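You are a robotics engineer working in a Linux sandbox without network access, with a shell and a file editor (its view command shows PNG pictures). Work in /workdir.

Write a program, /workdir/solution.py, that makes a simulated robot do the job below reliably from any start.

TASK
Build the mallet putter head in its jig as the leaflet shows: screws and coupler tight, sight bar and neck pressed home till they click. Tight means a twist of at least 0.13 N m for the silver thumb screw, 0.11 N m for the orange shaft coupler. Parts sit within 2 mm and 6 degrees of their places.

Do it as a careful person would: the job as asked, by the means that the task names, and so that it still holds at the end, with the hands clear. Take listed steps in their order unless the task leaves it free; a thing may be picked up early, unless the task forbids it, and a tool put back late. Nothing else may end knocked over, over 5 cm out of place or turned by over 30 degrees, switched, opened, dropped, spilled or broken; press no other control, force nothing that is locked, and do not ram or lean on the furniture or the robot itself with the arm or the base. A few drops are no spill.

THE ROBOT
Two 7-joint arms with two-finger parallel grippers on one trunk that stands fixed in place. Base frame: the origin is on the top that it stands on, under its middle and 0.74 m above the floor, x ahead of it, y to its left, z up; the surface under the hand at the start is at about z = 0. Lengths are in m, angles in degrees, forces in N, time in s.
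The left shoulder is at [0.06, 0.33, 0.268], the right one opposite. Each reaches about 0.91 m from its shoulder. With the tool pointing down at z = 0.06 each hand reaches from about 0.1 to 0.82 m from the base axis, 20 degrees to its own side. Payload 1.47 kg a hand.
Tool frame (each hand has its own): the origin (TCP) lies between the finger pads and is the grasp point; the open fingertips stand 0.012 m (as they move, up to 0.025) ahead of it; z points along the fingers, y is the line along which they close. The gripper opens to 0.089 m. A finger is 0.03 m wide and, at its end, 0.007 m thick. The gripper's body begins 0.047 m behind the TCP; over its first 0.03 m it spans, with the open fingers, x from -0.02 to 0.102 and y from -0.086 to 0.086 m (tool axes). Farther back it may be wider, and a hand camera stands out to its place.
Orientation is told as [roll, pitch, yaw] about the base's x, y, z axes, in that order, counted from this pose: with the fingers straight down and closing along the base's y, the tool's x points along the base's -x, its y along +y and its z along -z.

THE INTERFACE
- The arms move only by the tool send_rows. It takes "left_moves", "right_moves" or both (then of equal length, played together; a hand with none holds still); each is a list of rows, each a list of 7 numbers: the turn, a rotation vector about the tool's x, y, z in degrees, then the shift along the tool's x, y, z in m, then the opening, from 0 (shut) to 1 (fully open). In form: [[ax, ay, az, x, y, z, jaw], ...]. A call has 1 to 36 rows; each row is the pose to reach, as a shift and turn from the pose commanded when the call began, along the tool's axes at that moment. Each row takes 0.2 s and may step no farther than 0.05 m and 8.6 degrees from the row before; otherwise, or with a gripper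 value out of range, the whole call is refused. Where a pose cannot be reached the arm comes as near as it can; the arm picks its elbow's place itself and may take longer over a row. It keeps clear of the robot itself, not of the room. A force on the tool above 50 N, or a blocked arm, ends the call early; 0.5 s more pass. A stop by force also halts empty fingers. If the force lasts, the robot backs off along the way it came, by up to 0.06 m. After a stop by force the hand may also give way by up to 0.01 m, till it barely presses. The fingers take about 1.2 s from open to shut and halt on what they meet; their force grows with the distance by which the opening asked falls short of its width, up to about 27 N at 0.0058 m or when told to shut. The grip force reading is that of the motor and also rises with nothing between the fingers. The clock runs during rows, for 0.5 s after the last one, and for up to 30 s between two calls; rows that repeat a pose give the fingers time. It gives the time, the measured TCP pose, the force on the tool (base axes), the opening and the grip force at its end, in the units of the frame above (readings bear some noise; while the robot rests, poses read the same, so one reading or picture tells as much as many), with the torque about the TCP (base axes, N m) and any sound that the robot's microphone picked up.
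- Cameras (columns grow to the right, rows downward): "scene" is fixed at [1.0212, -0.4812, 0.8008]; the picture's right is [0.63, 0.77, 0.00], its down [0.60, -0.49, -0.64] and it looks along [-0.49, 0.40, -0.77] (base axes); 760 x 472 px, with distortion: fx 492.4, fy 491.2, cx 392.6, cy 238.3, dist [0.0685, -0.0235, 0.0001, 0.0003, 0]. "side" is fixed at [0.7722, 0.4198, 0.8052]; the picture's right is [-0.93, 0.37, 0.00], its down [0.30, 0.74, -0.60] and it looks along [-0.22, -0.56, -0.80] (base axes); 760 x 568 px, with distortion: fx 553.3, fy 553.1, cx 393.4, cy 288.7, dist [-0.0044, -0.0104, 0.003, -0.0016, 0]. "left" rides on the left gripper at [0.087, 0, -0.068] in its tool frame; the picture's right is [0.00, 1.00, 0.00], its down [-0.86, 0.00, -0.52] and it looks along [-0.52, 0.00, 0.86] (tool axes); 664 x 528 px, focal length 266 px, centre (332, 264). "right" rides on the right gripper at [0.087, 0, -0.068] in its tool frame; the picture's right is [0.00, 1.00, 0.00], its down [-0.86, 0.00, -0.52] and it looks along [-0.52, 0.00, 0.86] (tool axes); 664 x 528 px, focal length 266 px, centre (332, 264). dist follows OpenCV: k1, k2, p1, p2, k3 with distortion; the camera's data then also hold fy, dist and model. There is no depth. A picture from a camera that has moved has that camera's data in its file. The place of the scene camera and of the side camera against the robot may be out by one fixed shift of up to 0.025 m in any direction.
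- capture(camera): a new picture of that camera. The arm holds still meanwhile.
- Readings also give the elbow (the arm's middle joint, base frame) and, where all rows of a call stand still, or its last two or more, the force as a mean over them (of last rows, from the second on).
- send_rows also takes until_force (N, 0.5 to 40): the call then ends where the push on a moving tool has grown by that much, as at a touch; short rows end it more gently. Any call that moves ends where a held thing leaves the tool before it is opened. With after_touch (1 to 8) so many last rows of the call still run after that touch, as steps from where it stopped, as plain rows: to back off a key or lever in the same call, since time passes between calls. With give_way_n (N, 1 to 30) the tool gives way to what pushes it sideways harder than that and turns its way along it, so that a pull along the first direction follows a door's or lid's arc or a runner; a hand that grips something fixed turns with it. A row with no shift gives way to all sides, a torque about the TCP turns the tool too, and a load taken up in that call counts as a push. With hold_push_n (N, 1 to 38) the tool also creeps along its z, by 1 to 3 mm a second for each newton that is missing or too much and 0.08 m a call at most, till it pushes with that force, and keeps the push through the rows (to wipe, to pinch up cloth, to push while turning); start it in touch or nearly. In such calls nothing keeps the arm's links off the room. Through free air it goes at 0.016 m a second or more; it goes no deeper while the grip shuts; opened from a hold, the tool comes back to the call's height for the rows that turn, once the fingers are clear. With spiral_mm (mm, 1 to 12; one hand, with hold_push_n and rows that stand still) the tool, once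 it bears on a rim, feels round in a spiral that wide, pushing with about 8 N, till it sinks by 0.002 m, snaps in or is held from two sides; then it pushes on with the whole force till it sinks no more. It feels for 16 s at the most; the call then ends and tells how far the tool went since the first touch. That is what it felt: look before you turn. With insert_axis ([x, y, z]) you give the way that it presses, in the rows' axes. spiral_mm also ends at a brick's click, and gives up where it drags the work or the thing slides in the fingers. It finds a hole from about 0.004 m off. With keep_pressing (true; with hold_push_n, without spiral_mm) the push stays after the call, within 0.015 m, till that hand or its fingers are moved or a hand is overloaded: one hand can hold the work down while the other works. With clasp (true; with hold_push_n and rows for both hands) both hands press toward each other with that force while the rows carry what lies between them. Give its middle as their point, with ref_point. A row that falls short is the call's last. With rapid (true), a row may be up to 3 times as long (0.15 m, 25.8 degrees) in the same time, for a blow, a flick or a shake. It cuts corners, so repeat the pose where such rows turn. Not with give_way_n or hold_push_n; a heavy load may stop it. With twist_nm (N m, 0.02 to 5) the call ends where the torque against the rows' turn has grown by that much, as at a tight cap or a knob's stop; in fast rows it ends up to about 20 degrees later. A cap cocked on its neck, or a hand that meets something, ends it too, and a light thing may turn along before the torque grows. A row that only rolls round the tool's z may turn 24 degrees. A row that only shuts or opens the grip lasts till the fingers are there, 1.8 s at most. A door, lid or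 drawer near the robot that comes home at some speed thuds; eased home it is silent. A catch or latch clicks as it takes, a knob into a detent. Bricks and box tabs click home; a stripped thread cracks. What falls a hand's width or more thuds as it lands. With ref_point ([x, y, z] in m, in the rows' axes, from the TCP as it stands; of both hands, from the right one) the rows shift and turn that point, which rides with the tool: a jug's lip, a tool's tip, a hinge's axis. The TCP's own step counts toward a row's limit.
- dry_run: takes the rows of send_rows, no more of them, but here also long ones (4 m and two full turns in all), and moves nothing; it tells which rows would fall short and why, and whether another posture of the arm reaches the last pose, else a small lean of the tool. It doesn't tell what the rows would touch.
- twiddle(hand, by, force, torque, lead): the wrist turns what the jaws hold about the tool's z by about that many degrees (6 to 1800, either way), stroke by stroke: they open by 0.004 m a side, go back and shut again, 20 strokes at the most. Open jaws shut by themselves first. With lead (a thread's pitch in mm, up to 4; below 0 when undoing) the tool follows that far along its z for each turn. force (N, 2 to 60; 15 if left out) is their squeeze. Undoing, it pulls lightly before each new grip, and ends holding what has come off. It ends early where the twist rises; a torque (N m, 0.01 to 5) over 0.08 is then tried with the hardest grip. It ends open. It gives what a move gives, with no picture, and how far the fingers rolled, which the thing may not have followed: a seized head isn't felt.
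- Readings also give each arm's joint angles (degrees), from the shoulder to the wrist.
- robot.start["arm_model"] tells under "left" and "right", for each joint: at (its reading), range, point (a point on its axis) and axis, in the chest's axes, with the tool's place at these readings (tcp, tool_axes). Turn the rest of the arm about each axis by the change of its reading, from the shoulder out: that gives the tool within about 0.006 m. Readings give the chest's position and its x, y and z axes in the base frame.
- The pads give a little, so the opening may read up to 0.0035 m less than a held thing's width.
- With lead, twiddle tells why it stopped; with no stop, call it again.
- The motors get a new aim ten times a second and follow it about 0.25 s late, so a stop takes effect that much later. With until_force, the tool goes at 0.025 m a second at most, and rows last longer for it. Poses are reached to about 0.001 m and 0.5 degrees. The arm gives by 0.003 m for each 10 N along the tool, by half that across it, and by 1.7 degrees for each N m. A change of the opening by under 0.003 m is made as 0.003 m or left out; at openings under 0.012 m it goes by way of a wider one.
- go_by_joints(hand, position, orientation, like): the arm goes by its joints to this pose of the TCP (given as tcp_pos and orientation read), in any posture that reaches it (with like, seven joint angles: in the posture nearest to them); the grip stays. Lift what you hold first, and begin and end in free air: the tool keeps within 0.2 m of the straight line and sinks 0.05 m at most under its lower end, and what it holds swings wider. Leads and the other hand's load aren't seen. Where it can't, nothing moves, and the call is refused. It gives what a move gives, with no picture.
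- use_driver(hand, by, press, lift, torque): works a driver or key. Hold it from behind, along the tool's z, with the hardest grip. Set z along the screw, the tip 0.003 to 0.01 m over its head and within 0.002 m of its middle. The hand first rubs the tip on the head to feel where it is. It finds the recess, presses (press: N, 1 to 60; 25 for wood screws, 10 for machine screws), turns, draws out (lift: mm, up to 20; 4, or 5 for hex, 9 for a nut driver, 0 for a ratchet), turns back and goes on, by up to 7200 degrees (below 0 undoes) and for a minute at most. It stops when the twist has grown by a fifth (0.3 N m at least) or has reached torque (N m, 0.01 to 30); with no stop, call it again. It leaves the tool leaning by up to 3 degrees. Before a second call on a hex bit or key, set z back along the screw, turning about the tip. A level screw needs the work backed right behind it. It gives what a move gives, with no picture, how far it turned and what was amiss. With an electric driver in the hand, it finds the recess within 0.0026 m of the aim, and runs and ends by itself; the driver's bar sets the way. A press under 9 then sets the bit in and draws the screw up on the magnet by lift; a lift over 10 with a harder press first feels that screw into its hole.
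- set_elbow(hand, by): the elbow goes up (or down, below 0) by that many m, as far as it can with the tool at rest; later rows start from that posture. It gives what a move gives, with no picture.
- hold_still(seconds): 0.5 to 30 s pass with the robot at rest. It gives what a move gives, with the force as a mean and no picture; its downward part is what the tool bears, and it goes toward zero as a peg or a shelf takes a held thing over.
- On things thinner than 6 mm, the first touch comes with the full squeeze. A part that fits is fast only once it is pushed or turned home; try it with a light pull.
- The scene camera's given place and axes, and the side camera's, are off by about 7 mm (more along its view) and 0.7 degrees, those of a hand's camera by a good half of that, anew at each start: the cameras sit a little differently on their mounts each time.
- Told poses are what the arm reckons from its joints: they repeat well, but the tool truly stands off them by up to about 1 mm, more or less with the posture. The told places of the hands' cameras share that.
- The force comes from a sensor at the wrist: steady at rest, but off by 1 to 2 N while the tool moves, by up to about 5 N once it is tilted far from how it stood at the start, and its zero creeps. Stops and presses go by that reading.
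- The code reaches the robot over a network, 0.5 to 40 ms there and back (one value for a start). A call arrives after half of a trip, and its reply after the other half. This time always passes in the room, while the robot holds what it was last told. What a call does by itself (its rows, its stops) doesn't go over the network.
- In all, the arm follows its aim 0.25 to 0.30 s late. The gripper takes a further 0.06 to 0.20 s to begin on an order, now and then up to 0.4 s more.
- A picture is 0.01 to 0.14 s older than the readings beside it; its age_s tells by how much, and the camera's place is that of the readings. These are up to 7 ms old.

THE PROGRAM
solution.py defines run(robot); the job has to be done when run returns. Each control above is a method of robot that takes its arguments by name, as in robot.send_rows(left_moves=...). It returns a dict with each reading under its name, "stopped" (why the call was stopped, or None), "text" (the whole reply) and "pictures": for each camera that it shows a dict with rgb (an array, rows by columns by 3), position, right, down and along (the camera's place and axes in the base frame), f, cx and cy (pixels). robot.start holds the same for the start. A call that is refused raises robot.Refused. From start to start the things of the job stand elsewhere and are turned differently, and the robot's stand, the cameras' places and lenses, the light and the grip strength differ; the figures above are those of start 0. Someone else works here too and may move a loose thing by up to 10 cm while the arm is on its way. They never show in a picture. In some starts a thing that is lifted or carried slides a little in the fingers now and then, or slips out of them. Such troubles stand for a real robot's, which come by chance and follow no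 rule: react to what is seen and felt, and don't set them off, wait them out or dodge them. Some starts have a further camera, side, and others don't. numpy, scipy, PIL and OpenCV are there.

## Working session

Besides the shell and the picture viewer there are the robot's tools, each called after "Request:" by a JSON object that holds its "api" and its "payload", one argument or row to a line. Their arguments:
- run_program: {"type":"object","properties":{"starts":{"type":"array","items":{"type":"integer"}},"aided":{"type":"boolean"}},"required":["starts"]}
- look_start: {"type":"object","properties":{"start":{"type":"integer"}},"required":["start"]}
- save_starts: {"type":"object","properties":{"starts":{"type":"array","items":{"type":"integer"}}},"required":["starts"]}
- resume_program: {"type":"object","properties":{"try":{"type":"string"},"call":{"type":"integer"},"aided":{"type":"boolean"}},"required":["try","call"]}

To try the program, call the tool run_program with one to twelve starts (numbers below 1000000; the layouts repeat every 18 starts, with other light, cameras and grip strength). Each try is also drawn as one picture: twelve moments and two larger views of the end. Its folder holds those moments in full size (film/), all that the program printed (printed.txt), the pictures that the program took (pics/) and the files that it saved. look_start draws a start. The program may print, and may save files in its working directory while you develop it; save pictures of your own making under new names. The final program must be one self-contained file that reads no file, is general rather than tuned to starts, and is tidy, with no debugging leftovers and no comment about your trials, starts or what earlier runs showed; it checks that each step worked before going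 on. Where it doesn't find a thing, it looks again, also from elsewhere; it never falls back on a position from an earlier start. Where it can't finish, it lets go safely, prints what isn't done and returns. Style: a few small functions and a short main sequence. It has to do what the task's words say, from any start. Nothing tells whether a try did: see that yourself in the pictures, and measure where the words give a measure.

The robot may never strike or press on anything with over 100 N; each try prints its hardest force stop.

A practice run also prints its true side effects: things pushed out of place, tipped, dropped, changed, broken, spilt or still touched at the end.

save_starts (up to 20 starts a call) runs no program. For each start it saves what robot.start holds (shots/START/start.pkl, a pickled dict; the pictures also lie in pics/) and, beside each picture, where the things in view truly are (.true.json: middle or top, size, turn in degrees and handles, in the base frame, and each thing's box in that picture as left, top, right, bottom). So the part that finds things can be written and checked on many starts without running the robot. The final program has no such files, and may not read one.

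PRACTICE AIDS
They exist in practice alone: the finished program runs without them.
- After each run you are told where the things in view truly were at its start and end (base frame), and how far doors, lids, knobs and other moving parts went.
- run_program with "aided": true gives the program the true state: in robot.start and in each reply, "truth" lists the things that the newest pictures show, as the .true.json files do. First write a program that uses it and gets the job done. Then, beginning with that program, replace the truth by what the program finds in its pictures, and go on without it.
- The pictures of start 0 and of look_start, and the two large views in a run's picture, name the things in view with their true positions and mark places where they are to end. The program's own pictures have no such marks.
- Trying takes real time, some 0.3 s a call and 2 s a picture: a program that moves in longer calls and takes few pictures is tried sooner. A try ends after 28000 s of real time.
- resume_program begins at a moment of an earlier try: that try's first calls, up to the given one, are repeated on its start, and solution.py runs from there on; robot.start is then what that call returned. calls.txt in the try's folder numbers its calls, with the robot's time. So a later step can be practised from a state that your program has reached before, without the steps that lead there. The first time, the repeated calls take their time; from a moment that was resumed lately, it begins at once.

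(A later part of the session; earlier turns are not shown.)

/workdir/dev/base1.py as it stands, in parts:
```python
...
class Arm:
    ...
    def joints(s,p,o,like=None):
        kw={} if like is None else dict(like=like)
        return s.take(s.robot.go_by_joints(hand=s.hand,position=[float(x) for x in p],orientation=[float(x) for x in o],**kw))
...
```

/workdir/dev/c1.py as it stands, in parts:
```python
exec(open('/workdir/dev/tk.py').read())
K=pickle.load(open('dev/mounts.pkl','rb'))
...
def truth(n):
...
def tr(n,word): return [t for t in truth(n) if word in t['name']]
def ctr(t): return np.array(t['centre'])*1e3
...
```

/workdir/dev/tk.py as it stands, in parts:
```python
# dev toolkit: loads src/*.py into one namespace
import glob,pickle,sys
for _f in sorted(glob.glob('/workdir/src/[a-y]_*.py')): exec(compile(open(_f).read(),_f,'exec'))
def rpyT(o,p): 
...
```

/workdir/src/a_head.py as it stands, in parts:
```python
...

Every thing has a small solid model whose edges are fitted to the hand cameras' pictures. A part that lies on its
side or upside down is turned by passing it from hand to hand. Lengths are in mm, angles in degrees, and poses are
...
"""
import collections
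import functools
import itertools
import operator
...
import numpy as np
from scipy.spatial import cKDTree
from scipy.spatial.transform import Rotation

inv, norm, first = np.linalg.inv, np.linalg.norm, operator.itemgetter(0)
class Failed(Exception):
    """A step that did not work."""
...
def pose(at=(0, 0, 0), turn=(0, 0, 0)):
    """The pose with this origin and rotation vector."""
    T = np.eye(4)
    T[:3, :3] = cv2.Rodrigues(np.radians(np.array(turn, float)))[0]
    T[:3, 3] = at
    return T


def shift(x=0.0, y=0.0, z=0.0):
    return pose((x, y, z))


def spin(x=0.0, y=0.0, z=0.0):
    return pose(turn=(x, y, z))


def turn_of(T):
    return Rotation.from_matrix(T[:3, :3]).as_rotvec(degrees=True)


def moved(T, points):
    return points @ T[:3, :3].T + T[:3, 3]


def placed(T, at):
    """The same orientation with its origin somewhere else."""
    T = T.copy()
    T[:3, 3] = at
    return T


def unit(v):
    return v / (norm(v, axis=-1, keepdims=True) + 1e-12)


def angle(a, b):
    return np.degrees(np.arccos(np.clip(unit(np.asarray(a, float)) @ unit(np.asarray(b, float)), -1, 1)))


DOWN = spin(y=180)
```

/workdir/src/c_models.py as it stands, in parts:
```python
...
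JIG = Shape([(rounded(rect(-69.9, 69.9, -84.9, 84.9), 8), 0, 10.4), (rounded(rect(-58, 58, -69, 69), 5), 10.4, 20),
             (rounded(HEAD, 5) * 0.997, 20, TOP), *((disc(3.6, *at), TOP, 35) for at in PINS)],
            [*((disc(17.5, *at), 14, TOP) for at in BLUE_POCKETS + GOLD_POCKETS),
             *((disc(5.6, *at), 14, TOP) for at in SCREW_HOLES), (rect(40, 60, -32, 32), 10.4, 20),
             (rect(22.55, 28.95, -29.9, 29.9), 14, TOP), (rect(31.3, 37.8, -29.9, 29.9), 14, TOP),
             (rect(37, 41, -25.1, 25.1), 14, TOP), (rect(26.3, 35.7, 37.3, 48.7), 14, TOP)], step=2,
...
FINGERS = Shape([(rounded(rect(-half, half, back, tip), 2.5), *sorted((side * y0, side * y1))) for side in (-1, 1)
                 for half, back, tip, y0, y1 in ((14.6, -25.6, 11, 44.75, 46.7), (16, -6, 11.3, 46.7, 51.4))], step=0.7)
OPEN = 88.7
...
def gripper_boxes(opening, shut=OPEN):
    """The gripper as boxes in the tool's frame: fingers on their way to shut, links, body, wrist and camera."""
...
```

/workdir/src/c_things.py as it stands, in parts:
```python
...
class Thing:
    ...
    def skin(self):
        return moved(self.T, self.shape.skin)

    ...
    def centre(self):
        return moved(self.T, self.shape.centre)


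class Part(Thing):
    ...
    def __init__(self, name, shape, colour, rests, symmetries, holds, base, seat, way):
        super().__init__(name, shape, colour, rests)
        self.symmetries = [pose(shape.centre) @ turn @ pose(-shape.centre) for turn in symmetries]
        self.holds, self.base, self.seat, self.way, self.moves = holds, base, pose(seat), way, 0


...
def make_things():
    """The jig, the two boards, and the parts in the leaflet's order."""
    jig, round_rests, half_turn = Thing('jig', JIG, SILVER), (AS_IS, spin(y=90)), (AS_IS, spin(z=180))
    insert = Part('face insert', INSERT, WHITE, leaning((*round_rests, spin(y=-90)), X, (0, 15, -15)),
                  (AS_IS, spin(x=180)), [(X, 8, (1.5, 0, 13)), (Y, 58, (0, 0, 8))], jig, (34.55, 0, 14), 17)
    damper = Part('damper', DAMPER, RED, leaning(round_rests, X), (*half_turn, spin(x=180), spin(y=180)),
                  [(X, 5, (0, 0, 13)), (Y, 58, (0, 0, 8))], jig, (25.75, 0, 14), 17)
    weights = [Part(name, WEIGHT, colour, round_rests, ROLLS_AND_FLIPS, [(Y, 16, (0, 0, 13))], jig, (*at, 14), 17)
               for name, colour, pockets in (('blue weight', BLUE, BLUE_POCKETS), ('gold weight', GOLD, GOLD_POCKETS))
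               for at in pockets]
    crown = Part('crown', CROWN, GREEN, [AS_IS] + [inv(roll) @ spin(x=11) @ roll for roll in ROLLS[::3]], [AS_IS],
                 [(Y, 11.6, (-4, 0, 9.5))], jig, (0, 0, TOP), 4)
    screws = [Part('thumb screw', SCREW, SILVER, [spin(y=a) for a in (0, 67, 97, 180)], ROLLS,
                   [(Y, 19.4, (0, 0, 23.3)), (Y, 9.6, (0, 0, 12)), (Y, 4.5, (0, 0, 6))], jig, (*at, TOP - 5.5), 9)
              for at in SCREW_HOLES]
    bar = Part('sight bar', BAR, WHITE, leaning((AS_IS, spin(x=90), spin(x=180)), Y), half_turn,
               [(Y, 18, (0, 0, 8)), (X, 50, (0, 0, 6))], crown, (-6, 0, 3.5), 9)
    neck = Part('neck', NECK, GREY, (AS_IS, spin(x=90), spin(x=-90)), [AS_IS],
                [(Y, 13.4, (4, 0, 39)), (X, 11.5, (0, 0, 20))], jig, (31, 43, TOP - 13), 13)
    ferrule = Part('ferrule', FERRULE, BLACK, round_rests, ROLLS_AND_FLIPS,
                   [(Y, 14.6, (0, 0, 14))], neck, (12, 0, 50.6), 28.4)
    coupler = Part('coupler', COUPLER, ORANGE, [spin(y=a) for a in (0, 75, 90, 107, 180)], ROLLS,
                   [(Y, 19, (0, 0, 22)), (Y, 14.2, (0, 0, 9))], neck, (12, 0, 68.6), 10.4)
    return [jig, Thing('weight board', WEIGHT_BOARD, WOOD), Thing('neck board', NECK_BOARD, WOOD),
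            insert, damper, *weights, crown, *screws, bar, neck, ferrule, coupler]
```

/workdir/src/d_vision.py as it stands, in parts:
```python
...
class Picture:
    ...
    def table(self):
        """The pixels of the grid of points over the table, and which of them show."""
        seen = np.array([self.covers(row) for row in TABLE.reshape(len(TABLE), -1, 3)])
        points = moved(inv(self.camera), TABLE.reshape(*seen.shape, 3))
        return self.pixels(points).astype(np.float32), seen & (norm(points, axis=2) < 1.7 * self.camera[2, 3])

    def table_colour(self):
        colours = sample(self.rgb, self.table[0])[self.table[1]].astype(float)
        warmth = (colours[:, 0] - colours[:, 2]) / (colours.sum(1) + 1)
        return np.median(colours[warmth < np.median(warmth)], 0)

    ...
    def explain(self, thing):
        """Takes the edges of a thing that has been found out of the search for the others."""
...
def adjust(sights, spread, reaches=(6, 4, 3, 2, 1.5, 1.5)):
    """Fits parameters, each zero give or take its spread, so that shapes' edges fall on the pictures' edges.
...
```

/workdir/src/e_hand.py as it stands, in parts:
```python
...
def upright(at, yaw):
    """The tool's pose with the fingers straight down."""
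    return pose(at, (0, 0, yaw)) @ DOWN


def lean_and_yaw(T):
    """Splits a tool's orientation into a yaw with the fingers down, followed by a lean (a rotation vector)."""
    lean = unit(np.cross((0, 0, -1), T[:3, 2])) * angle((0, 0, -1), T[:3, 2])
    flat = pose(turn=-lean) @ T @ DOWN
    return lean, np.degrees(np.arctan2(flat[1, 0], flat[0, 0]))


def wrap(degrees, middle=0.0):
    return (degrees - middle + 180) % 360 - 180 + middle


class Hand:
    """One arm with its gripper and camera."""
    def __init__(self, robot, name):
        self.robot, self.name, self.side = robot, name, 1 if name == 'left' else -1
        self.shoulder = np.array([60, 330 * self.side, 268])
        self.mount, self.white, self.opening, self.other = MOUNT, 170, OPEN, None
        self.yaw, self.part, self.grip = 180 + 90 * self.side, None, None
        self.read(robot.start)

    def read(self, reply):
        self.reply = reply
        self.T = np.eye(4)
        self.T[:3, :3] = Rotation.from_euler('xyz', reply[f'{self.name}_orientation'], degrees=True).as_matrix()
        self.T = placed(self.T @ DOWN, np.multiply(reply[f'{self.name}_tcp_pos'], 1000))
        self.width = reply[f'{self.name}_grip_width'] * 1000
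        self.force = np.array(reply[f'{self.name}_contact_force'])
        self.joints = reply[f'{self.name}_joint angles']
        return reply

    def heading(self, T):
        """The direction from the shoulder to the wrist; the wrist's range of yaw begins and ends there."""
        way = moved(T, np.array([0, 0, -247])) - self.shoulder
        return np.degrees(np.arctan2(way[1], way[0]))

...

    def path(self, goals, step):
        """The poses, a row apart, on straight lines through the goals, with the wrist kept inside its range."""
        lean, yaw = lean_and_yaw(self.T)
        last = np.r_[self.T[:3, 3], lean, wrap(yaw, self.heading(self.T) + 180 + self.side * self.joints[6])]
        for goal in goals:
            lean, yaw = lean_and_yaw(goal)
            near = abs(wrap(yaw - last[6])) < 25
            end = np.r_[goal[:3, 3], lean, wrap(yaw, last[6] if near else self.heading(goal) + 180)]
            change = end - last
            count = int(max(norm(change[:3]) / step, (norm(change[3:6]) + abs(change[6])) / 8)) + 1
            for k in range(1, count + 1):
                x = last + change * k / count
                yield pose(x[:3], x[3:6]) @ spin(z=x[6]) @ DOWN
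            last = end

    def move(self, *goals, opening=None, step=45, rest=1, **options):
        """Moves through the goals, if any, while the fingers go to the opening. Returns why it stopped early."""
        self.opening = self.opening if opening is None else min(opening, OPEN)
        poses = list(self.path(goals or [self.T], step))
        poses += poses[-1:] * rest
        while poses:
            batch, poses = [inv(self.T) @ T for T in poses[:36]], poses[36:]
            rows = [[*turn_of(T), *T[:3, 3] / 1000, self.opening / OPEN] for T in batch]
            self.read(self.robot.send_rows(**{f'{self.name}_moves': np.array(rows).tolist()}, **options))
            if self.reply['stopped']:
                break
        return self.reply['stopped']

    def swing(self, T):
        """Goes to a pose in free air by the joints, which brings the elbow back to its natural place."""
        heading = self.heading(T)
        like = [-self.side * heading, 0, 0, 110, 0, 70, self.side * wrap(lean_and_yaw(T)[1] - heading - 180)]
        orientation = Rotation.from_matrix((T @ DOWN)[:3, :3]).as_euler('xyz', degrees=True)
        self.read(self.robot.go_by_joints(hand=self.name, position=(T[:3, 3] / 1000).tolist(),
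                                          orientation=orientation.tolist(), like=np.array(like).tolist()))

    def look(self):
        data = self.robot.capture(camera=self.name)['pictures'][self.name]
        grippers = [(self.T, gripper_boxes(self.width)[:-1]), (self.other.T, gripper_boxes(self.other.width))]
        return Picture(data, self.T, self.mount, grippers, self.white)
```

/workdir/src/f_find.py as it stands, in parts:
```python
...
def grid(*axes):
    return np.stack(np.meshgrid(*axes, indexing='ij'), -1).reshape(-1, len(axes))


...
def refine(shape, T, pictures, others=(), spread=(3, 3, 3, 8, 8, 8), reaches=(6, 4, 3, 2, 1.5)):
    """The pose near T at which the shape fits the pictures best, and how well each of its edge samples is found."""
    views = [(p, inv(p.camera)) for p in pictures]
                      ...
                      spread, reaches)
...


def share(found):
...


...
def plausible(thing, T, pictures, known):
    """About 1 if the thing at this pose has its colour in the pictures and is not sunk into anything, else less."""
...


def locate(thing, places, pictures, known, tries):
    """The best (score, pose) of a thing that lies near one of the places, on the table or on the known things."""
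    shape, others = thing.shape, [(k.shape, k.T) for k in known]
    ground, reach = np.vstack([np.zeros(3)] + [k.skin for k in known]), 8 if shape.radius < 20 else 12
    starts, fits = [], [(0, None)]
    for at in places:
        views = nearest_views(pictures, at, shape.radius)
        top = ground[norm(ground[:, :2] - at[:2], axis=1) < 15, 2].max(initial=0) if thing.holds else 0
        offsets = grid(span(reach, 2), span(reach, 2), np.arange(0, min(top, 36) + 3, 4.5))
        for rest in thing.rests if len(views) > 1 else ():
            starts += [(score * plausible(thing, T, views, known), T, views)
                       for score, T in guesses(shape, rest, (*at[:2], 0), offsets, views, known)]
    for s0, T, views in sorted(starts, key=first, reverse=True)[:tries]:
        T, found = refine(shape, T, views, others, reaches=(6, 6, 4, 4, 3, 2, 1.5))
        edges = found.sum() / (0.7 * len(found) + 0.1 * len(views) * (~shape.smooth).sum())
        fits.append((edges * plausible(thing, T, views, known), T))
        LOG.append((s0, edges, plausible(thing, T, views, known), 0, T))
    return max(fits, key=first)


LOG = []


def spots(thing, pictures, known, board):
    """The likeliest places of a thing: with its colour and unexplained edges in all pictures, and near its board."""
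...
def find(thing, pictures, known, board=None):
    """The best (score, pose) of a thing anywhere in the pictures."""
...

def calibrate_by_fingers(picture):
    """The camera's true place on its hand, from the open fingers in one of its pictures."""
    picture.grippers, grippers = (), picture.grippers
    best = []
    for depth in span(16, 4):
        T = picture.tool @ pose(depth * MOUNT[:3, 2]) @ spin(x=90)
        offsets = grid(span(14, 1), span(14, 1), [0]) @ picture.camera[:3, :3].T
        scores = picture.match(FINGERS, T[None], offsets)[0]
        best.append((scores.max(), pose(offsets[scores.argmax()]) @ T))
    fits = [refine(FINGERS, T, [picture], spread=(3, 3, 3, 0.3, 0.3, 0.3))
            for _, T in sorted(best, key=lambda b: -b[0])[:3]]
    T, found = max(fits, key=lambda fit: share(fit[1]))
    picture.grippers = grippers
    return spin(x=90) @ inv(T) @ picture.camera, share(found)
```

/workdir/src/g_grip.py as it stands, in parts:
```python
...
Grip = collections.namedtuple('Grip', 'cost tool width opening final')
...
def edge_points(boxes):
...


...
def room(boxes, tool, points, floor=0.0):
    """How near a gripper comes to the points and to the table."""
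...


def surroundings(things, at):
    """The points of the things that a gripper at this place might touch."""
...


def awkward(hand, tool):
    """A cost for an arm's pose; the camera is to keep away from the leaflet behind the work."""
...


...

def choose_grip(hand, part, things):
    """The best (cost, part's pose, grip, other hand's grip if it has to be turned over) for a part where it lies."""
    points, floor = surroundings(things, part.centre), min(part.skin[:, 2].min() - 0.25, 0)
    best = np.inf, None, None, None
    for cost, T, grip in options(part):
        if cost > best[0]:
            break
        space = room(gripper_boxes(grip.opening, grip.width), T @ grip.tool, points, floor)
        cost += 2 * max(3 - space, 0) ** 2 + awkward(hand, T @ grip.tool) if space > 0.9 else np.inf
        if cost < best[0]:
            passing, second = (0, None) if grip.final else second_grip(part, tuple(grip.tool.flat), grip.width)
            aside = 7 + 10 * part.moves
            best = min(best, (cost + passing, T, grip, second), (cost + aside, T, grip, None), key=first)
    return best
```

```bash
cd /workdir; python3 - <<'E'
s=open('src/g_grip.py').read()
s=s.replace('''    best = np.inf, None, None, None
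''','''    beside = points[points[:, 2] > part.centre[2]] - part.centre
    best, aside = (np.inf, None, None, None), 7 if norm(beside[:, :2], axis=1).min(initial=99) < 45 else 25
''')
s=s.replace("            aside = 7 + 10 * part.moves\n","")
s=s.replace("beside = points[points[:, 2] > part.centre[2]] - part.centre","beside = points[points[:, 2] > part.skin[:, 2].min() + 3] - part.centre")
open('src/g_grip.py','w').write(s)
s=open('src/c_things.py').read()
s=s.replace(", (Y, 4.5, (0, 0, 6))]","]")
s=s.replace("self.holds, self.base, self.seat, self.way, self.moves = holds, base, pose(seat), way, 0","self.holds, self.base, self.seat, self.way = holds, base, pose(seat), way")
open('src/c_things.py','w').write(s)

s=open('src/e_hand.py').read()
a=s.index("    def path(self"); b=s.index("    def swing(")
s=s[:a]+'''    def path(self, goals, step):
        """The poses, a row apart, on straight lines through the goals, with the wrist kept inside its range."""
        lean, yaw = lean_and_yaw(self.aim)
        last = np.r_[self.aim[:3, 3], lean, wrap(yaw, self.heading(self.T) + 180 + self.side * self.joints[6])]
        for goal in goals:
            lean, yaw = lean_and_yaw(goal)
            near = abs(wrap(yaw - last[6])) < 25
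            end = np.r_[goal[:3, 3], lean, wrap(yaw, last[6] if near else self.heading(goal) + 180)]
            change = end - last
            count = int(max(norm(change[:3]) / step, (norm(change[3:6]) + abs(change[6])) / 8)) + 1
            for k in *range(1, count + 1), count:
                x = last + change * k / count
                yield pose(x[:3], x[3:6]) @ spin(z=x[6]) @ DOWN
            last = end

    def move(self, *goals, opening=None, step=45, **options):
        """Moves through the goals, if any, while the fingers go to the opening. Returns why it stopped early."""
        self.opening = self.opening if opening is None else min(opening, OPEN)
        poses = list(self.path(goals or [self.aim], step))
        for start in range(0, len(poses), 36):
            batch = [inv(self.aim) @ T for T in poses[start:start + 36]]
            rows = np.array([[*turn_of(T), *T[:3, 3] / 1000, self.opening / OPEN] for T in batch]).tolist()
            aim = self.aim @ batch[-1]
            if self.read(self.robot.send_rows(**{f'{self.name}_moves': rows}, **options))['stopped']:
                break
            miss = inv(aim) @ self.T
            if norm(miss[:3, 3]) < 1:
                self.aim = aim @ pose(miss[:3, 3] / 3, turn_of(miss) / 3)
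        return self.reply['stopped']

'''+s[b:]
s=s.replace("self.T = placed(self.T @ DOWN,","self.T = self.aim = placed(self.T @ DOWN,")
s=s.replace("self.yaw, self.part, self.grip = 180 + 90 * self.side, None, None","self.yaw, self.part, self.grip = 180 + 90 * self.side, None, None")
s=s.replace("gripper_boxes(self.width)[:-1]), (self.other.T, gripper_boxes(self.other.width))]","gripper_boxes(round(self.width))[:-1]),\n                    (self.other.T, gripper_boxes(round(self.other.width)))]")
open('src/e_hand.py','w').write(s)

s=open('src/f_find.py').read()
s=s.replace("        LOG.append((s0, edges, plausible(thing, T, views, known), 0, T))\n","").replace("LOG = []\n\n\n","").replace("for s0, T, views in sorted","for _, T, views in sorted")
s=s.replace('''        edges = found.sum() / (0.7 * len(found) + 0.1 * len(views) * (~shape.smooth).sum())
        fits.append((edges * plausible(thing, T, views, known), T))
''','''        edges = found.sum() / (0.7 * len(found) + 0.1 * len(views) * (~shape.smooth).sum())
        fits.append((edges * plausible(thing, T, views, known), T))
''')
s+='''

def calibrate_by_jig(mount, T, pictures):
    """Improves the camera's place on its hand, and the jig's pose T, with pictures from several places."""
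    bare = [copy.copy(p) for p in pictures[::3]]
    for picture in bare:
        picture.grippers = ()

    def sights(x):
        in_camera, jig = inv(mount @ pose(x[:3], x[3:6])), T @ pose(x[6:9], x[9:])
        return ([(p, JIG, in_camera @ inv(p.tool) @ jig, ()) for p in pictures]
                + [(p, FINGERS, in_camera @ spin(x=90), ()) for p in bare])

    x, _ = adjust(sights, (1, 1, 1, 0.3, 0.3, 0.3, 3, 3, 2, 0.05, 0.05, 1))
    return mount @ pose(x[:3], x[3:6]), T @ pose(x[6:9], x[9:])
'''
open('src/f_find.py','w').write(s)
s=open('src/a_head.py').read()
s=s.replace("import collections\n","import collections\nimport copy\n").replace("from scipy.spatial import cKDTree\n","")
open('src/a_head.py','w').write(s)
s=open('dev/tk.py').read()
s=s.replace("import glob,pickle,sys","import glob,pickle,sys\nfrom scipy.spatial import cKDTree")
open('dev/tk.py','w').write(s)
E
cat > src/h_job.py <<'E'


# -------------------------------------------------------------------------------------------------------- the job

SURE = 0.42


class Job:
    """The two hands and what they know of the table."""

    def __init__(self, robot):
        self.robot = robot
        self.left, self.right = self.hands = Hand(robot, 'left'), Hand(robot, 'right')
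        self.left.other, self.right.other = self.right, self.left
        self.things = make_things()
        self.jig, self.weight_board, self.neck_board, *self.parts = self.things
        self.done = []

    def known(self, but=None):
        return [thing for thing in self.things if thing.T is not None and thing is not but]

    def board_of(self, part):
        return self.weight_board if self.parts.index(part) < 7 else self.neck_board

    def hand_for(self, thing):
        return self.left if thing.centre[1] > self.jig.centre[1] else self.right

    # Getting about

    def clear_height(self, hand, start, goal):
        """How high the TCP has to stay between two poses for the gripper and its load to pass over everything."""
        points = np.vstack([np.zeros((1, 3))] + [thing.skin[::5] for thing in self.known()])
        line = np.linspace(start[:2, 3], goal[:2, 3], 12)
        away = norm(points[:, None, :2] - line, axis=2).min(1)
        top = (points[:, 2] - np.interp(away, (65, 80, 130, 150), (0, 30, 30, 200))).max(initial=0)
        load = moved(inv(hand.grip.tool), hand.part.shape.corners) if hand.part else np.zeros((1, 3))
        body = np.vstack([edge_points(gripper_boxes(16)), load])
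        return top + 12 - min((body @ T[2, :3]).min() for T in (start, goal))

    def raised(self, hand, T):
        return placed(T, (*T[:2, 3], max(T[2, 3], self.clear_height(hand, T, T))))

    def travel(self, hand, goal, **options):
        """Takes a hand up, over and down to a pose."""
        z = self.clear_height(hand, hand.aim, goal)
        way = [placed(T, (*T[:2, 3], z)) for T in (hand.aim, goal) if T[2, 3] < z - 1]
        if hand.move(*way, goal, **options) or norm(hand.T[:3, 3] - goal[:3, 3]) > 4:
            raise Failed(f'the {hand.name} hand did not get where it was to go')

    def park(self, hand):
        """Takes a hand out of the other one's way."""
        goal = upright((500, self.jig.centre[1] + hand.side * 370, 230), hand.yaw)
        if norm(hand.T[:3, 3] - goal[:3, 3]) > 5:
            self.travel(hand, goal)

    # Looking

    def view(self, hand, T):
        self.travel(hand, self.raised(hand, T))
        return hand.look()

    def set_up(self):
        for hand in self.hands:
            hand.move(placed(hand.T, np.maximum(hand.T[:3, 3], (450, -np.inf, 330))), opening=OPEN)
            hand.swing(upright((500, hand.side * 400, 300), hand.yaw))
        for hand in self.right, self.left:
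            self.calibrate(hand)
            self.survey(hand)
            self.park(hand)

    def calibrate(self, hand):
        """Finds the jig, and where exactly the camera sits on its hand."""
        pictures = [self.view(hand, upright((x, hand.side * y + 40, 250), hand.yaw)) for x, y in ((470, 110), (580, 0))]
        hand.white = pictures[0].table_colour()
        hand.mount = max((calibrate_by_fingers(p) for p in pictures), key=first)[1]
        for picture in pictures:
            picture.mount, picture.white = hand.mount, hand.white
        score, T = find(self.jig, pictures, [])
        if score < SURE:
            raise Failed('the jig is not in sight')
        pictures += [self.view(hand, upright((T[0, 3] + x, T[1, 3] + hand.side * y, 130), hand.yaw))
                     for x, y in ((60, -70), (-50, -70), (-50, 30), (60, 30))]
        hand.mount, self.jig.T = calibrate_by_jig(hand.mount, T, pictures)

    def survey(self, hand):
        """Sweeps over a hand's side of the table and finds what belongs there."""
        y = self.jig.centre[1]
        pictures = [self.view(hand, upright((620 - 150 * (k % 2), y + hand.side * (50 + 60 * k), 130), hand.yaw))
                    for k in range(7)]
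        board = self.neck_board if hand is self.left else self.weight_board
        wanted = [part for part in self.parts if self.board_of(part) is board and part not in self.done]
        wanted.sort(key=lambda part: (-(part.shape.radius > 35), -norm(part.colour[0])))
        for thing in wanted:
            thing.T = None
        for thing in self.jig, board, *wanted:
            if thing is not self.jig:
                score, T = find(thing, pictures, self.known(thing), None if thing is board else board)
                thing.T = T if score > SURE else None
            for picture in pictures if thing.T is not None else ():
                picture.explain(thing)

    def look_closely(self, hand, part, yaw):
        """Measures a part from three sides."""
        around = upright(part.centre + (0, 0, 55), yaw)
        pictures = [self.view(hand, around @ shift(x, y)) for x, y in ((-70, 45), (-70, -45), (0, 0))]
        score, T = locate(part, [part.centre], pictures, self.known(part), 10)
        if score < SURE:
            part.T = None
            raise Failed(f'the {part.name} is no longer where it was')
        part.T = T

    # Taking

    def close_on(self, hand, part, T, grip):
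        """Brings the open fingers round a part with the pose T and shuts them."""
        tool = T @ grip.tool
        hand.move(tool, until_force=5)
        if norm(hand.T[:3, 3] - tool[:3, 3]) < 2.5:
            hand.move(opening=0)
            if -4 < hand.width - grip.width < 1.5:
                miss = inv(tool) @ hand.T
                hand.part, hand.grip, part.T = part, grip._replace(tool=grip.tool @ shift(miss[0, 3], 0, miss[2, 3])), None
                return
        hand.move(opening=grip.opening)
        hand.move(tool @ shift(z=-30))
        raise Failed(f'the fingers missed the {part.name}')

    def pick_up(self, part):
        """Picks a part up where it lies. Returns the hand, and the other hand's grip if it has to be turned."""
        hand = self.hand_for(part)
        self.park(hand.other)
        _, T, grip, _ = choose_grip(hand, part, self.known(part))
        self.look_closely(hand, part, lean_and_yaw(T @ grip.tool)[1] if grip else hand.yaw)
        _, T, grip, second = choose_grip(hand, part, self.known(part))
        if not grip:
            raise Failed(f'there is no room to take hold of the {part.name}')
        self.travel(hand, T @ grip.tool @ shift(z=-25), opening=grip.opening)
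        self.close_on(hand, part, T, grip)
        hand.move(shift(z=20) @ hand.aim, step=10)
        return hand, second

    def let_go(self, hand, back=25):
        """Opens the fingers and draws them back; the part stays where it is."""
        hand.part.T, hand.part = hand.T @ inv(hand.grip.tool), None
        hand.move(opening=hand.grip.opening)
        hand.move(hand.aim @ shift(z=-back), step=15)

    def put_aside(self, hand):
        """Puts the part in a hand down where there is room all round it."""
        places = grid(np.arange(450, 661, 15), self.jig.centre[1] + hand.side * np.arange(60, 420, 15))
        taken = np.vstack([thing.skin[::7, :2] for thing in self.known()])
        free = np.array([norm(taken - at, axis=1).min() for at in places])
        at = places[np.argmax(np.minimum(free, 65) - norm(places - hand.T[:2, 3], axis=1) / 30)]
        T = hand.aim @ inv(hand.grip.tool)
        tool = pose((*(at - T[:2, 3]), -moved(T, hand.part.shape.corners)[:, 2].min())) @ hand.aim
        self.travel(hand, shift(z=8) @ tool)
        hand.move(shift(z=-3) @ tool, until_force=2)
        self.let_go(hand)

    def meeting(self, giver, between):
        """The giver's pose over the jig for passing a part to a hand that has this pose in the giver's frame."""
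        across, choices = unit(between[:3, 2] - (0, 0, 1)) * giver.side, []
        for roll in range(0, 360, 30):
            T = spin(y=roll) @ pose(turn=unit(np.cross(across, Y) + (1e-6, 0, 0)) * angle(across, Y))
            tools = (giver, T), (giver.other, T @ between)
            height = max(self.clear_height(hand, *[shift(*self.jig.centre) @ tool] * 2) - tool[2, 3] for hand, tool in tools)
            at = shift(max(self.jig.centre[0], 500), self.jig.centre[1], max(height + 30, 150))
            cost = sum(awkward(hand, at @ tool) + 10 * (1 + tool[2, 2]) ** 2 for hand, tool in tools) + height / 50
            choices.append((cost, at @ T))
        return min(choices, key=first)[1]

    def hand_over(self, giver, symmetry, grip):
        """Passes the part to the other hand, which takes it by its top."""
        taker, part = giver.other, giver.part
        self.travel(giver, self.meeting(giver, inv(giver.grip.tool) @ symmetry @ grip.tool))
        T, pictures = giver.T @ inv(giver.grip.tool) @ symmetry, []
        self.travel(taker, T @ grip.tool @ shift(z=-90), opening=OPEN)
        for x, y, z in (-30, 35, -60), (-30, -35, -60), (0, 0, -35):
            taker.move(T @ grip.tool @ shift(x, y, z))
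            pictures.append(taker.look())
        T, found = refine(part.shape, T, pictures, spread=(2, 2, 2, 4, 4, 4))
        taker.move(T @ grip.tool @ shift(z=-20), opening=grip.opening)
        self.close_on(taker, part, T, grip)
        self.let_go(giver, 40)
        part.T = None
        giver.move(giver.aim @ shift(z=-50))
        self.park(giver)
        return taker

    def fetch(self, part):
        """Returns the hand that holds the part ready to go in."""
        for _ in range(4):
            if part.T is None:
                self.survey(self.left if self.board_of(part) is self.neck_board else self.right)
            hand, second = self.pick_up(part)
            if hand.grip.final:
                return hand
            if second:
                return self.hand_over(hand, *second)
            self.put_aside(hand)
        raise Failed(f'the {part.name} cannot be turned upright')

    # Putting in

    def place_for(self, hand):
        """The pose for the part in a hand at its seat that suits the arm best, and how far the fingers fall short."""
        part, grip, best = hand.part, hand.grip, (np.inf, None, None)
        seat = part.base.T @ part.seat
        points, boxes = surroundings(self.known(), seat[:3, 3]), gripper_boxes(grip.opening, grip.width)
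        for symmetry in part.symmetries:
            tool = seat @ symmetry @ grip.tool
            for short in range(int(part.way)) if symmetry[2, 2] > 0 else ():
                if room(boxes, shift(z=short) @ tool, points) > 1:
                    best = min(best, (short + awkward(hand, tool), symmetry, short), key=first)
                    break
        return best[1:]

    def put_in(self, hand):
        part = hand.part
        symmetry, short = self.place_for(hand)
        over = shift(z=part.way + 8) @ part.base.T @ part.seat @ symmetry @ hand.grip.tool
        pictures = [self.view(hand, over @ shift(x, y)) for x, y in ((-60, 40), (-60, -40), (0, 0))]
        others = [(thing.shape, thing.T) for thing in self.known(part.base)]
        part.base.T, found = refine(part.base.shape, part.base.T, pictures, others, (2, 2, 2, 0.3, 0.3, 2))
        tool = part.base.T @ part.seat @ symmetry @ hand.grip.tool
        self.travel(hand, shift(z=part.way + 4) @ tool)
        hand.move(shift(z=short) @ tool, until_force=4)
        return tool, short
E
cat > dev/harness.py <<'E'


# ---- dev harness
import pickle,time,os,traceback
np.set_printoptions(precision=1,suppress=True,linewidth=200)
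class Spy:
    def __init__(s,robot,n=0): s.r,s.start,s.n,s.log,s.t=robot,robot.start,n,open('log.txt','w',buffering=1),0
    def __getattr__(s,name):
        def call(**k):
            r=getattr(s.r,name)(**k); s.n+=1; s.t=r.get('t',s.t); s.last=r
            if name!='capture':
                h=k.get('hand') or ('left' if 'left_moves' in k else 'right')
                opts={a:b for a,b in k.items() if not a.endswith('_moves') and a not in('hand','position','orientation','like')}
                extra=[l for l in r['text'].split('\n') if not l.startswith(('t:','left_','right_','chest','left joints','right joints'))]
                print(f"  {s.n} t={s.t} {name} {h[0]} {opts or ''} p={np.array(r[h+'_tcp_pos'])*1e3} o={np.array(r[h+'_orientation'])} F={np.array(r[h+'_contact_force'])} M={r[h+'_torque']} w={r[h+'_grip_width']*1e3:.1f}/{r[h+'_grasp_force']}",*extra,file=s.log)
            return r
        return call
SPY=None; META={}
def note(*a): print(f'[{SPY.n}]',*a,file=SPY.log)
def show(T): return 'None' if T is None else f"{T[:3,3]} tilt {angle(T[:3,2],(0,0,1)):.1f} yaw {np.degrees(np.arctan2(T[1,0],T[0,0])):.1f}"
def hook(owner,name,after=None,before=None):
    f=owner[name] if isinstance(owner,dict) else getattr(owner,name)
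    def g(*a,**k):
        if before: before(*a,**k)
        r=f(*a,**k)
        if after: after(r,*a,**k)
        return r
    owner.__setitem__(name,g) if isinstance(owner,dict) else setattr(owner,name,g)
def on_look(p,h):
    p.n=SPY.n; raw=SPY.last['pictures'][h.name]
    cv2.imwrite(f'p{SPY.n}.png',raw['rgb'][:,:,::-1])
    META[SPY.n]=dict(hand=h.name,tool=p.tool,mount=p.mount,grippers=p.grippers,white=p.white,f=raw['f'],cx=raw['cx'],cy=raw['cy'],state=state(JOB),truth=SPY.last.get('truth'))
    pickle.dump(META[SPY.n],open(f'p{SPY.n}.pkl','wb'))
def state(job):
    ix=lambda p:None if p is None else job.things.index(p)
    return dict(T=[t.T for t in job.things],done=[ix(p) for p in job.done],hands=[dict(mount=h.mount,white=h.white,opening=h.opening,part=ix(h.part),grip=h.grip and tuple(h.grip),aim=h.aim,**{k:getattr(h,k) for k in ('offset',) if hasattr(h,k)}) for h in job.hands])
def checkpoint(job,tag):
    pickle.dump(state(job),open(f'ck{SPY.n}.pkl','wb')); note('CHECKPOINT',tag,f'real {time.time()-T0:.0f} cpu {time.process_time():.0f}')
def restore(job,f):
    s=pickle.load(open(f,'rb'))
    for t,T in zip(job.things,s['T']): t.T=T
    job.done=[job.things[k] for k in s['done']]
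    for h,d in zip(job.hands,s['hands']):
        h.__dict__.update(d); h.part=None if d['part'] is None else job.things[d['part']]; h.grip=d['grip'] and Grip(*d['grip'])
def gdesc(g): return g and f"w{g.width:g}+{g.opening-g.width:g} tilt{angle(g.tool[:3,2],(0,0,-1)):.0f} at{g.tool[:3,3]} final={g.final}"
G=globals()
hook(Hand,'look',on_look)
hook(G,'find',lambda r,t,*a:note('find',t.name,f'{r[0]:.2f}',show(r[1])))
hook(G,'choose_grip',lambda r,h,p,t:note('grip',p.name,f'{r[0]:.1f}',gdesc(r[2]),'->',r[3] and gdesc(r[3][1])))
def on_refine(r,shape,T,*a,**k):
    import sys
    if sys._getframe(2).f_code.co_name not in('locate','<listcomp>','calibrate_by_fingers'): note('refine in',sys._getframe(2).f_code.co_name,f'share {share(r[1]):.2f} n={len(r[1])} moved',moved(r[0],shape.centre)-moved(T,shape.centre),turn_of(r[0]@inv(T)),show(r[0]))
hook(G,'refine',on_refine)
def on_locate(r,t,*a):
    import sys
    if sys._getframe(2).f_code.co_name!='find': note('locate',t.name,f'{r[0]:.2f}',show(r[1]),'moved',r[1] is not None and t.T is not None and moved(r[1],t.shape.centre)-t.centre)
hook(G,'locate',on_locate)
def begin(robot,resume=None):
    global SPY,JOB,T0
    T0=time.time(); SPY=Spy(robot,resume[1] if resume else 0); JOB=Job(SPY)
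    if resume: restore(JOB,f'/workdir/runs/{resume[0]}/ck{resume[1]}.pkl')
    return JOB
E
python3 - <<'E'
s=open('/workdir/src/f_find.py').read()
s=s.replace('''    T, found = max(fits, key=lambda fit: share(fit[1]))
    picture.grippers = grippers
    return spin(x=90) @ inv(T) @ picture.camera, share(found)''','''    T, found = max(fits, key=lambda fit: share(fit[1]))
    picture.grippers = grippers
    return share(found), spin(x=90) @ inv(T) @ picture.camera''')
open('/workdir/src/f_find.py','w').write(s)
E
cat > dev/m_t2.py <<'E'
def run(robot):
    job=begin(robot); job.set_up(); checkpoint(job,'setup')
    for part in job.parts[:7]:
        hand=job.fetch(part); checkpoint(job,'fetched '+part.name)
        tool,short=job.put_in(hand); note('short',short,'left',hand.T[:3,3]-tool[:3,3])
        job.let_go(hand); part.T=part.base.T@part.seat; job.done.append(part)
        ps=[job.view(hand,hand.aim@shift(-60,y)) for y in (30,-30)]
        refine(part.shape,part.T,ps,[(t.shape,t.T) for t in job.known(part)])
        checkpoint(job,'placed '+part.name)
    hand=job.fetch(job.parts[7]); checkpoint(job,'fetched screw')
    tool,short=job.put_in(hand); note('short',short,'left',hand.T[:3,3]-tool[:3,3]); checkpoint(job,'screw in')
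    hand.look()
E
dev/build.sh dev/harness.py dev/m_t2.py; python3 -c "import solution"
```

```text
(no output)
```

Request:
{"api": "run_program", "payload": {
  "starts": [0,2]
}}

```text
start 0: the program crashed; ended at 34 s after 30 calls; force stops 0; side effects: none; picture: runs/008_start0/film.png
truly, at the start (base frame, m): gold putter weight middle [0.637, -0.423, 0.017], turned -144.0 degrees; gold putter weight middle [0.597, -0.428, 0.017], turned -12.0 degrees; blue putter weight middle [0.572, -0.28, 0.017], turned 167.0 degrees; blue putter weight middle [0.535, -0.424, 0.017], turned -112.0 degrees; white face insert middle [0.617, -0.274, 0.017], turned 91.0 degrees; red damper strip middle [0.499, -0.451, 0.017], turned -82.0 degrees; green crown plate middle [0.492, -0.19, 0.02], turned 31.0 degrees; black ferrule middle [0.486, 0.22, 0.018], turned -176.0 degrees; silver thumb screw middle [0.624, 0.211, 0.019], turned 130.0 degrees; silver thumb screw middle [0.532, 0.067, 0.019], turned 38.0 degrees; white sight bar middle [0.576, 0.14, 0.015], turned -86.0 degrees; gray putter neck middle [0.517, 0.165, 0.05], turned 90.0 degrees; orange shaft coupler middle [0.671, 0.238, 0.009], turned 160.0 degrees; putter leaflet middle [0.245, -0.021, 0.133], turned 103.0 degrees; putter weight board middle [0.561, -0.32, 0.008], turned 91.0 degrees; putter neck board middle [0.55, 0.165, 0.012], turned 90.0 degrees
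truly, at the end (base frame, m): gold putter weight middle [0.637, -0.423, 0.017], turned -144.0 degrees; gold putter weight middle [0.597, -0.428, 0.017], turned -12.0 degrees; blue putter weight middle [0.572, -0.28, 0.017], turned 167.0 degrees; blue putter weight middle [0.535, -0.424, 0.017], turned -112.0 degrees; white face insert middle [0.617, -0.274, 0.017], turned 91.0 degrees; red damper strip middle [0.499, -0.451, 0.017], turned -82.0 degrees; green crown plate middle [0.492, -0.19, 0.02], turned 31.0 degrees; black ferrule middle [0.486, 0.22, 0.018], turned -176.0 degrees; silver thumb screw middle [0.624, 0.211, 0.019], turned 130.0 degrees; silver thumb screw middle [0.532, 0.067, 0.019], turned 38.0 degrees; white sight bar middle [0.576, 0.14, 0.015], turned -86.0 degrees; gray putter neck middle [0.517, 0.165, 0.05], turned 90.0 degrees; orange shaft coupler middle [0.671, 0.238, 0.009], turned 160.0 degrees; putter weight board middle [0.561, -0.32, 0.008], turned 91.0 degrees; putter neck board middle [0.55, 0.165, 0.012], turned 90.0 degrees; mallet head middle [0.527, -0.06, 0.023], turned 90.0 degrees
Traceback (most recent call last):
  File "solution.py", line 1117, in run
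    job=begin(robot); job.set_up(); checkpoint(job,'setup')
                      ~~~~~~~~~~^^
  File "solution.py", line 893, in set_up
    self.survey(hand)
    ~~~~~~~~~~~^^^^^^
  File "solution.py", line 917, in survey
    wanted.sort(key=lambda part: (-(part.shape.radius > 35), -norm(part.colour[0])))
    ~~~~~~~~~~~^^^^^^^^^^^^^^^^^^^^^^^^^^^^^^^^^^^^^^^^^^^^^^^^^^^^^^^^^^^^^^^^^^^^^
  File "solution.py", line 917, in <lambda>
    wanted.sort(key=lambda part: (-(part.shape.radius > 35), -norm(part.colour[0])))
                                  ^^^^^^^^^^^^^^^^^^^^^^^^^
TypeError: The numpy boolean negative, the `-` operator, is not supported, use the `~` operator or the logical_not function instead.

start 2: the program crashed; ended at 22 s after 9 calls; force stops 0; side effects: none; picture: runs/008_start2/film.png
truly, at the start (base frame, m): gold putter weight middle [0.562, -0.299, 0.017], turned 64.0 degrees; gold putter weight middle [0.502, -0.293, 0.017], turned 154.0 degrees; blue putter weight middle [0.459, -0.317, 0.008], turned -101.0 degrees; blue putter weight middle [0.618, -0.291, 0.017], turned -23.0 degrees; white face insert middle [0.585, -0.099, 0.017], turned -102.0 degrees; red damper strip middle [0.48, -0.029, 0.008], turned 2.0 degrees; green crown plate middle [0.513, -0.113, 0.023], turned 92.0 degrees; black ferrule middle [0.483, 0.217, 0.018], turned 7.0 degrees; silver thumb screw middle [0.535, 0.358, 0.019], turned -41.0 degrees; silver thumb screw middle [0.503, 0.191, 0.01], turned 56.0 degrees; white sight bar middle [0.498, 0.408, 0.015], turned 70.0 degrees; gray putter neck middle [0.52, 0.311, 0.05], turned 89.0 degrees; orange shaft coupler middle [0.497, 0.364, 0.019], turned -99.0 degrees; putter leaflet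 middle [0.241, 0.073, 0.133], turned 91.0 degrees; putter weight board middle [0.547, -0.179, 0.008], turned 92.0 degrees; mallet head middle [0.527, 0.09, 0.023], turned 90.0 degrees
truly, at the end (base frame, m): gold putter weight middle [0.562, -0.299, 0.017], turned 64.0 degrees; gold putter weight middle [0.502, -0.293, 0.017], turned 154.0 degrees; blue putter weight middle [0.459, -0.317, 0.008], turned -101.0 degrees; blue putter weight middle [0.618, -0.291, 0.017], turned -23.0 degrees; white face insert middle [0.585, -0.099, 0.017], turned -102.0 degrees; red damper strip middle [0.48, -0.029, 0.008], turned 2.0 degrees; green crown plate middle [0.513, -0.113, 0.023], turned 92.0 degrees; black ferrule middle [0.483, 0.217, 0.018], turned 7.0 degrees; silver thumb screw middle [0.535, 0.358, 0.019], turned -41.0 degrees; silver thumb screw middle [0.503, 0.191, 0.01], turned 56.0 degrees; white sight bar middle [0.498, 0.408, 0.015], turned 70.0 degrees; gray putter neck middle [0.52, 0.311, 0.05], turned 89.0 degrees; orange shaft coupler middle [0.497, 0.364, 0.019], turned -99.0 degrees; mallet head middle [0.527, 0.09, 0.023], turned 90.0 degrees; putter jig middle [0.53, 0.09, 0.01], turned 90.0 degrees; putter neck board middle [0.554, 0.31, 0.012], turned 89.0 degrees
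Traceback (most recent call last):
  File "solution.py", line 1117, in run
    job=begin(robot); job.set_up(); checkpoint(job,'setup')
                      ~~~~~~~~~~^^
  File "solution.py", line 892, in set_up
    self.calibrate(hand)
    ~~~~~~~~~~~~~~^^^^^^
  File "solution.py", line 906, in calibrate
    pictures += [self.view(hand, upright((T[0, 3] + x, T[1, 3] + hand.side * y, 130), hand.yaw))
                 ~~~~~~~~~^^^^^^^^^^^^^^^^^^^^^^^^^^^^^^^^^^^^^^^^^^^^^^^^^^^^^^^^^^^^^^^^^^^^^^
  File "solution.py", line 884, in view
    self.travel(hand, self.raised(hand, T))
    ~~~~~~~~~~~^^^^^^^^^^^^^^^^^^^^^^^^^^^^
  File "solution.py", line 873, in travel
    raise Failed(f'the {hand.name} hand did not get where it was to go')
<run_path>.Failed: the right hand did not get where it was to go
```

```bash
cd /workdir; cat runs/008_start2/log.txt; cat runs/008_start0/log.txt | cut -c1-170 | head -30
```

```text
  1 t=1.0 send_rows l  p=[450.  181.7 329.8] o=[ 0.  -0.1 -0.2] F=[-0.3 -0.2 -0.2] M=[0.03, -0.05, -0.01] w=88.8/0.0
  2 t=6.3 go_by_joints l  p=[500.3 400.4 300.2] o=[  0.   -0.2 -90. ] F=[-0.2 -0.2 -0.4] M=[0.02, -0.03, -0.01] w=88.8/0.0
  3 t=7.5 send_rows r  p=[ 450.1 -202.3  330. ] o=[0. 0. 0.] F=[-0.1  0.2  0. ] M=[-0.03, -0.01, 0.0] w=88.8/0.2
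  4 t=12.6 go_by_joints r  p=[ 500.4 -400.2  299.4] o=[ 0.   0.2 89.9] F=[-0.1  0.   0.1] M=[-0.01, -0.01, 0.0] w=88.8/0.2
  5 t=15.1 send_rows r  p=[469.  -69.7 251.6] o=[-0.1 -0.3 90. ] F=[-0.2  0.1  0. ] M=[-0.02, -0.02, 0.0] w=88.8/0.1
  7 t=16.8 send_rows r  p=[579.5  40.5 250. ] o=[ 0.1 -0.2 90. ] F=[0.1 0.1 0. ] M=[-0.01, 0.02, 0.0] w=88.8/0.1
[8] find jig 0.83 [530.2  90.7  -0.8] tilt 0.4 yaw -0.1
  9 t=22.1 send_rows r  p=[588.2 149.2 139.7] o=[ 0.1  0.1 90. ] F=[-0.1  0.3  0.4] M=[-0.04, 0.0, 0.0] w=88.8/0.1 right hand out of reach, approached as far as the arm can: row 4 (row 4: the arm is stretched; short by 0.015 m and 0.0 degrees)
  1 t=1.2 send_rows l  p=[450.4  96.7 329.9] o=[0.  0.1 0. ] F=[ 0.1 -0.2 -0.4] M=[0.03, 0.01, 0.0] w=88.7/0.1
  2 t=6.4 go_by_joints l  p=[500.  399.9 300. ] o=[ -0.1  -0.2 -89.9] F=[-0.5  0.2 -0.4] M=[-0.03, -0.07, 0.0] w=88.7/0.0
  3 t=7.6 send_rows r  p=[ 449.6 -327.9  329.9] o=[ 0.  -0.1  0. ] F=[-0.1  0.1  0. ] M=[-0.02, -0.02, 0.0] w=88.7/0.1
  4 t=9.8 go_by_joints r  p=[ 500.1 -400.   300.1] o=[ 0.1 -0.2 90. ] F=[0.1 0.1 0. ] M=[-0.01, 0.01, 0.0] w=88.7/0.1
  5 t=12.3 send_rows r  p=[469.4 -70.4 248.8] o=[-0.2  0.3 89.9] F=[ 0.1  0.  -0.1] M=[0.0, 0.01, 0.0] w=88.7/0.1
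  7 t=14.1 send_rows r  p=[580.7  40.2 249.9] o=[ 0.1  0.  89.9] F=[-0.2 -0.2  0.1] M=[0.02, -0.02, 0.0] w=88.7/0.1
[8] find jig 0.78 [529.7 -60.3  -0.9] tilt 0.1 yaw -0.1
  9 t=18.9 send_rows r  p=[589.8   9.8 129. ] o=[ 0.1  0.  89.9] F=[0. 0. 0.] M=[0.0, 0.01, 0.0] w=88.7/0.0
  11 t=20.3 send_rows r  p=[479.5   9.2 130. ] o=[ 0.  -0.1 90.3] F=[0.2 0.  0.1] M=[0.0, 0.04, 0.0] w=88.7/0.0
  13 t=21.6 send_rows r  p=[480.1 -90.6 130.5] o=[ 0.  -0.1 90.3] F=[ 0.1  0.1 -0.2] M=[-0.02, 0.02, 0.0] w=88.7/0.0
  15 t=23.0 send_rows r  p=[589.9 -90.2 130.2] o=[ 0.1 -0.1 90.3] F=[-0.1 -0.2 -0.1] M=[0.03, -0.02, 0.0] w=88.7/0.0
  17 t=24.4 send_rows r  p=[ 620.5 -110.   130.3] o=[ 0.1 -0.1 89.8] F=[ 0.1  0.  -0.2] M=[-0.01, 0.02, 0.0] w=88.7/0.2
  19 t=25.9 send_rows r  p=[ 469.8 -169.7  130.3] o=[ 0.  -0.1 89.8] F=[0.1 0.1 0. ] M=[-0.01, 0.01, 0.0] w=88.7/0.0
  21 t=27.5 send_rows r  p=[ 620.3 -229.9  130.4] o=[ 0.  -0.1 90. ] F=[-0.2 -0.1 -0.1] M=[0.02, -0.03, 0.01] w=88.7/0.0
  23 t=29.3 send_rows r  p=[ 469.6 -290.1  129.6] o=[-0.1 -0.1 90. ] F=[ 0.   0.  -0.1] M=[0.0, 0.0, -0.01] w=88.7/0.1
  25 t=30.9 send_rows r  p=[ 620.1 -350.5  130.4] o=[ 0.  -0.1 90. ] F=[-0.2  0.   0. ] M=[-0.01, -0.02, -0.01] w=88.7/0.0
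  27 t=32.6 send_rows r  p=[ 469.6 -409.6  129.9] o=[ 0.  -0.1 90. ] F=[0.1 0.  0. ] M=[0.01, 0.01, -0.01] w=88.7/0.1
  29 t=34.2 send_rows r  p=[ 620.3 -469.9  130.1] o=[ 0.  -0.1 90. ] F=[-0.2  0.1 -0.1] M=[-0.02, -0.02, 0.0] w=88.7/0.2
```

```bash
cd /workdir; cat > dev/t.py <<'E'
exec(open('/workdir/dev/c1.py').read())
for n in range(18):
    t=tr(n,'mallet head')
    if not t: print(n,'?'); continue
    c=ctr(t[0])+(3,0,0); c[2]=0; out=[]
    for name,at in (('gold',(12,40,60)),('screw',(-13,35,75)),('stud',(43,43,135))):
        for s in (1,-1):
            p=c+np.array(at)*(1,-s if name!='stud' else 1,1)+(0,0,247); out.append(f"{name}{'LR'[s<0]} {norm(p-(60,330*s,268)):.0f}")
    far=max(norm(ctr(u)+(0,0,270)-(60,330*np.sign(ctr(u)[1]-c[1]),268)) for u in truth(n) if 'centre' in u and 'leaflet' not in u['name'])
    print(n,c,*out,f'far {far:.0f}')
E
timeout 200 python3 dev/t.py
```

```text
0 ?
1 [530.  90.   0.] goldL 559 goldR 667 screwL 536 screwR 647 studL 561 studR 700 far 615
2 [530.  90.   0.] goldL 559 goldR 667 screwL 536 screwR 647 studL 561 studR 700 far 574
3 [530.  40.   0.] goldL 585 goldR 634 screwL 563 screwR 613 studL 581 studR 668 far 624
4 [530. 140.   0.] goldL 535 goldR 703 screwL 512 screwR 683 studL 546 studR 734 far 607
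5 [480. 140.   0.] goldL 491 goldR 670 screwL 468 screwR 651 studL 499 studR 700 far 592
6 [530.  90.   0.] goldL 559 goldR 667 screwL 536 screwR 647 studL 561 studR 700 far 629
7 [530. 140.   0.] goldL 535 goldR 703 screwL 512 screwR 683 studL 546 studR 734 far 660
8 [530.  40.   0.] goldL 585 goldR 634 screwL 563 screwR 613 studL 581 studR 668 far 587
9 [480. -60.   0.] goldL 611 goldR 533 screwL 591 screwR 511 studL 590 studR 570 far 536
10 [530. -60.   0.] goldL 647 goldR 574 screwL 626 screwR 552 studL 630 studR 612 far 594
11 [530.  40.   0.] goldL 585 goldR 634 screwL 563 screwR 613 studL 581 studR 668 far 611
12 [530.  40.   0.] goldL 585 goldR 634 screwL 563 screwR 613 studL 581 studR 668 far 611
13 [530.  90.   0.] goldL 559 goldR 667 screwL 536 screwR 647 studL 561 studR 700 far 604
14 [530. -10.   0.] goldL 615 goldR 603 screwL 594 screwR 581 studL 604 studR 639 far 590
15 [530.  90.   0.] goldL 559 goldR 667 screwL 536 screwR 647 studL 561 studR 700 far 620
16 [530. -10.   0.] goldL 615 goldR 603 screwL 594 screwR 581 studL 604 studR 639 far 573
17 [480.  40.   0.] goldL 545 goldR 597 screwL 524 screwR 577 studL 537 studR 631 far 565
```

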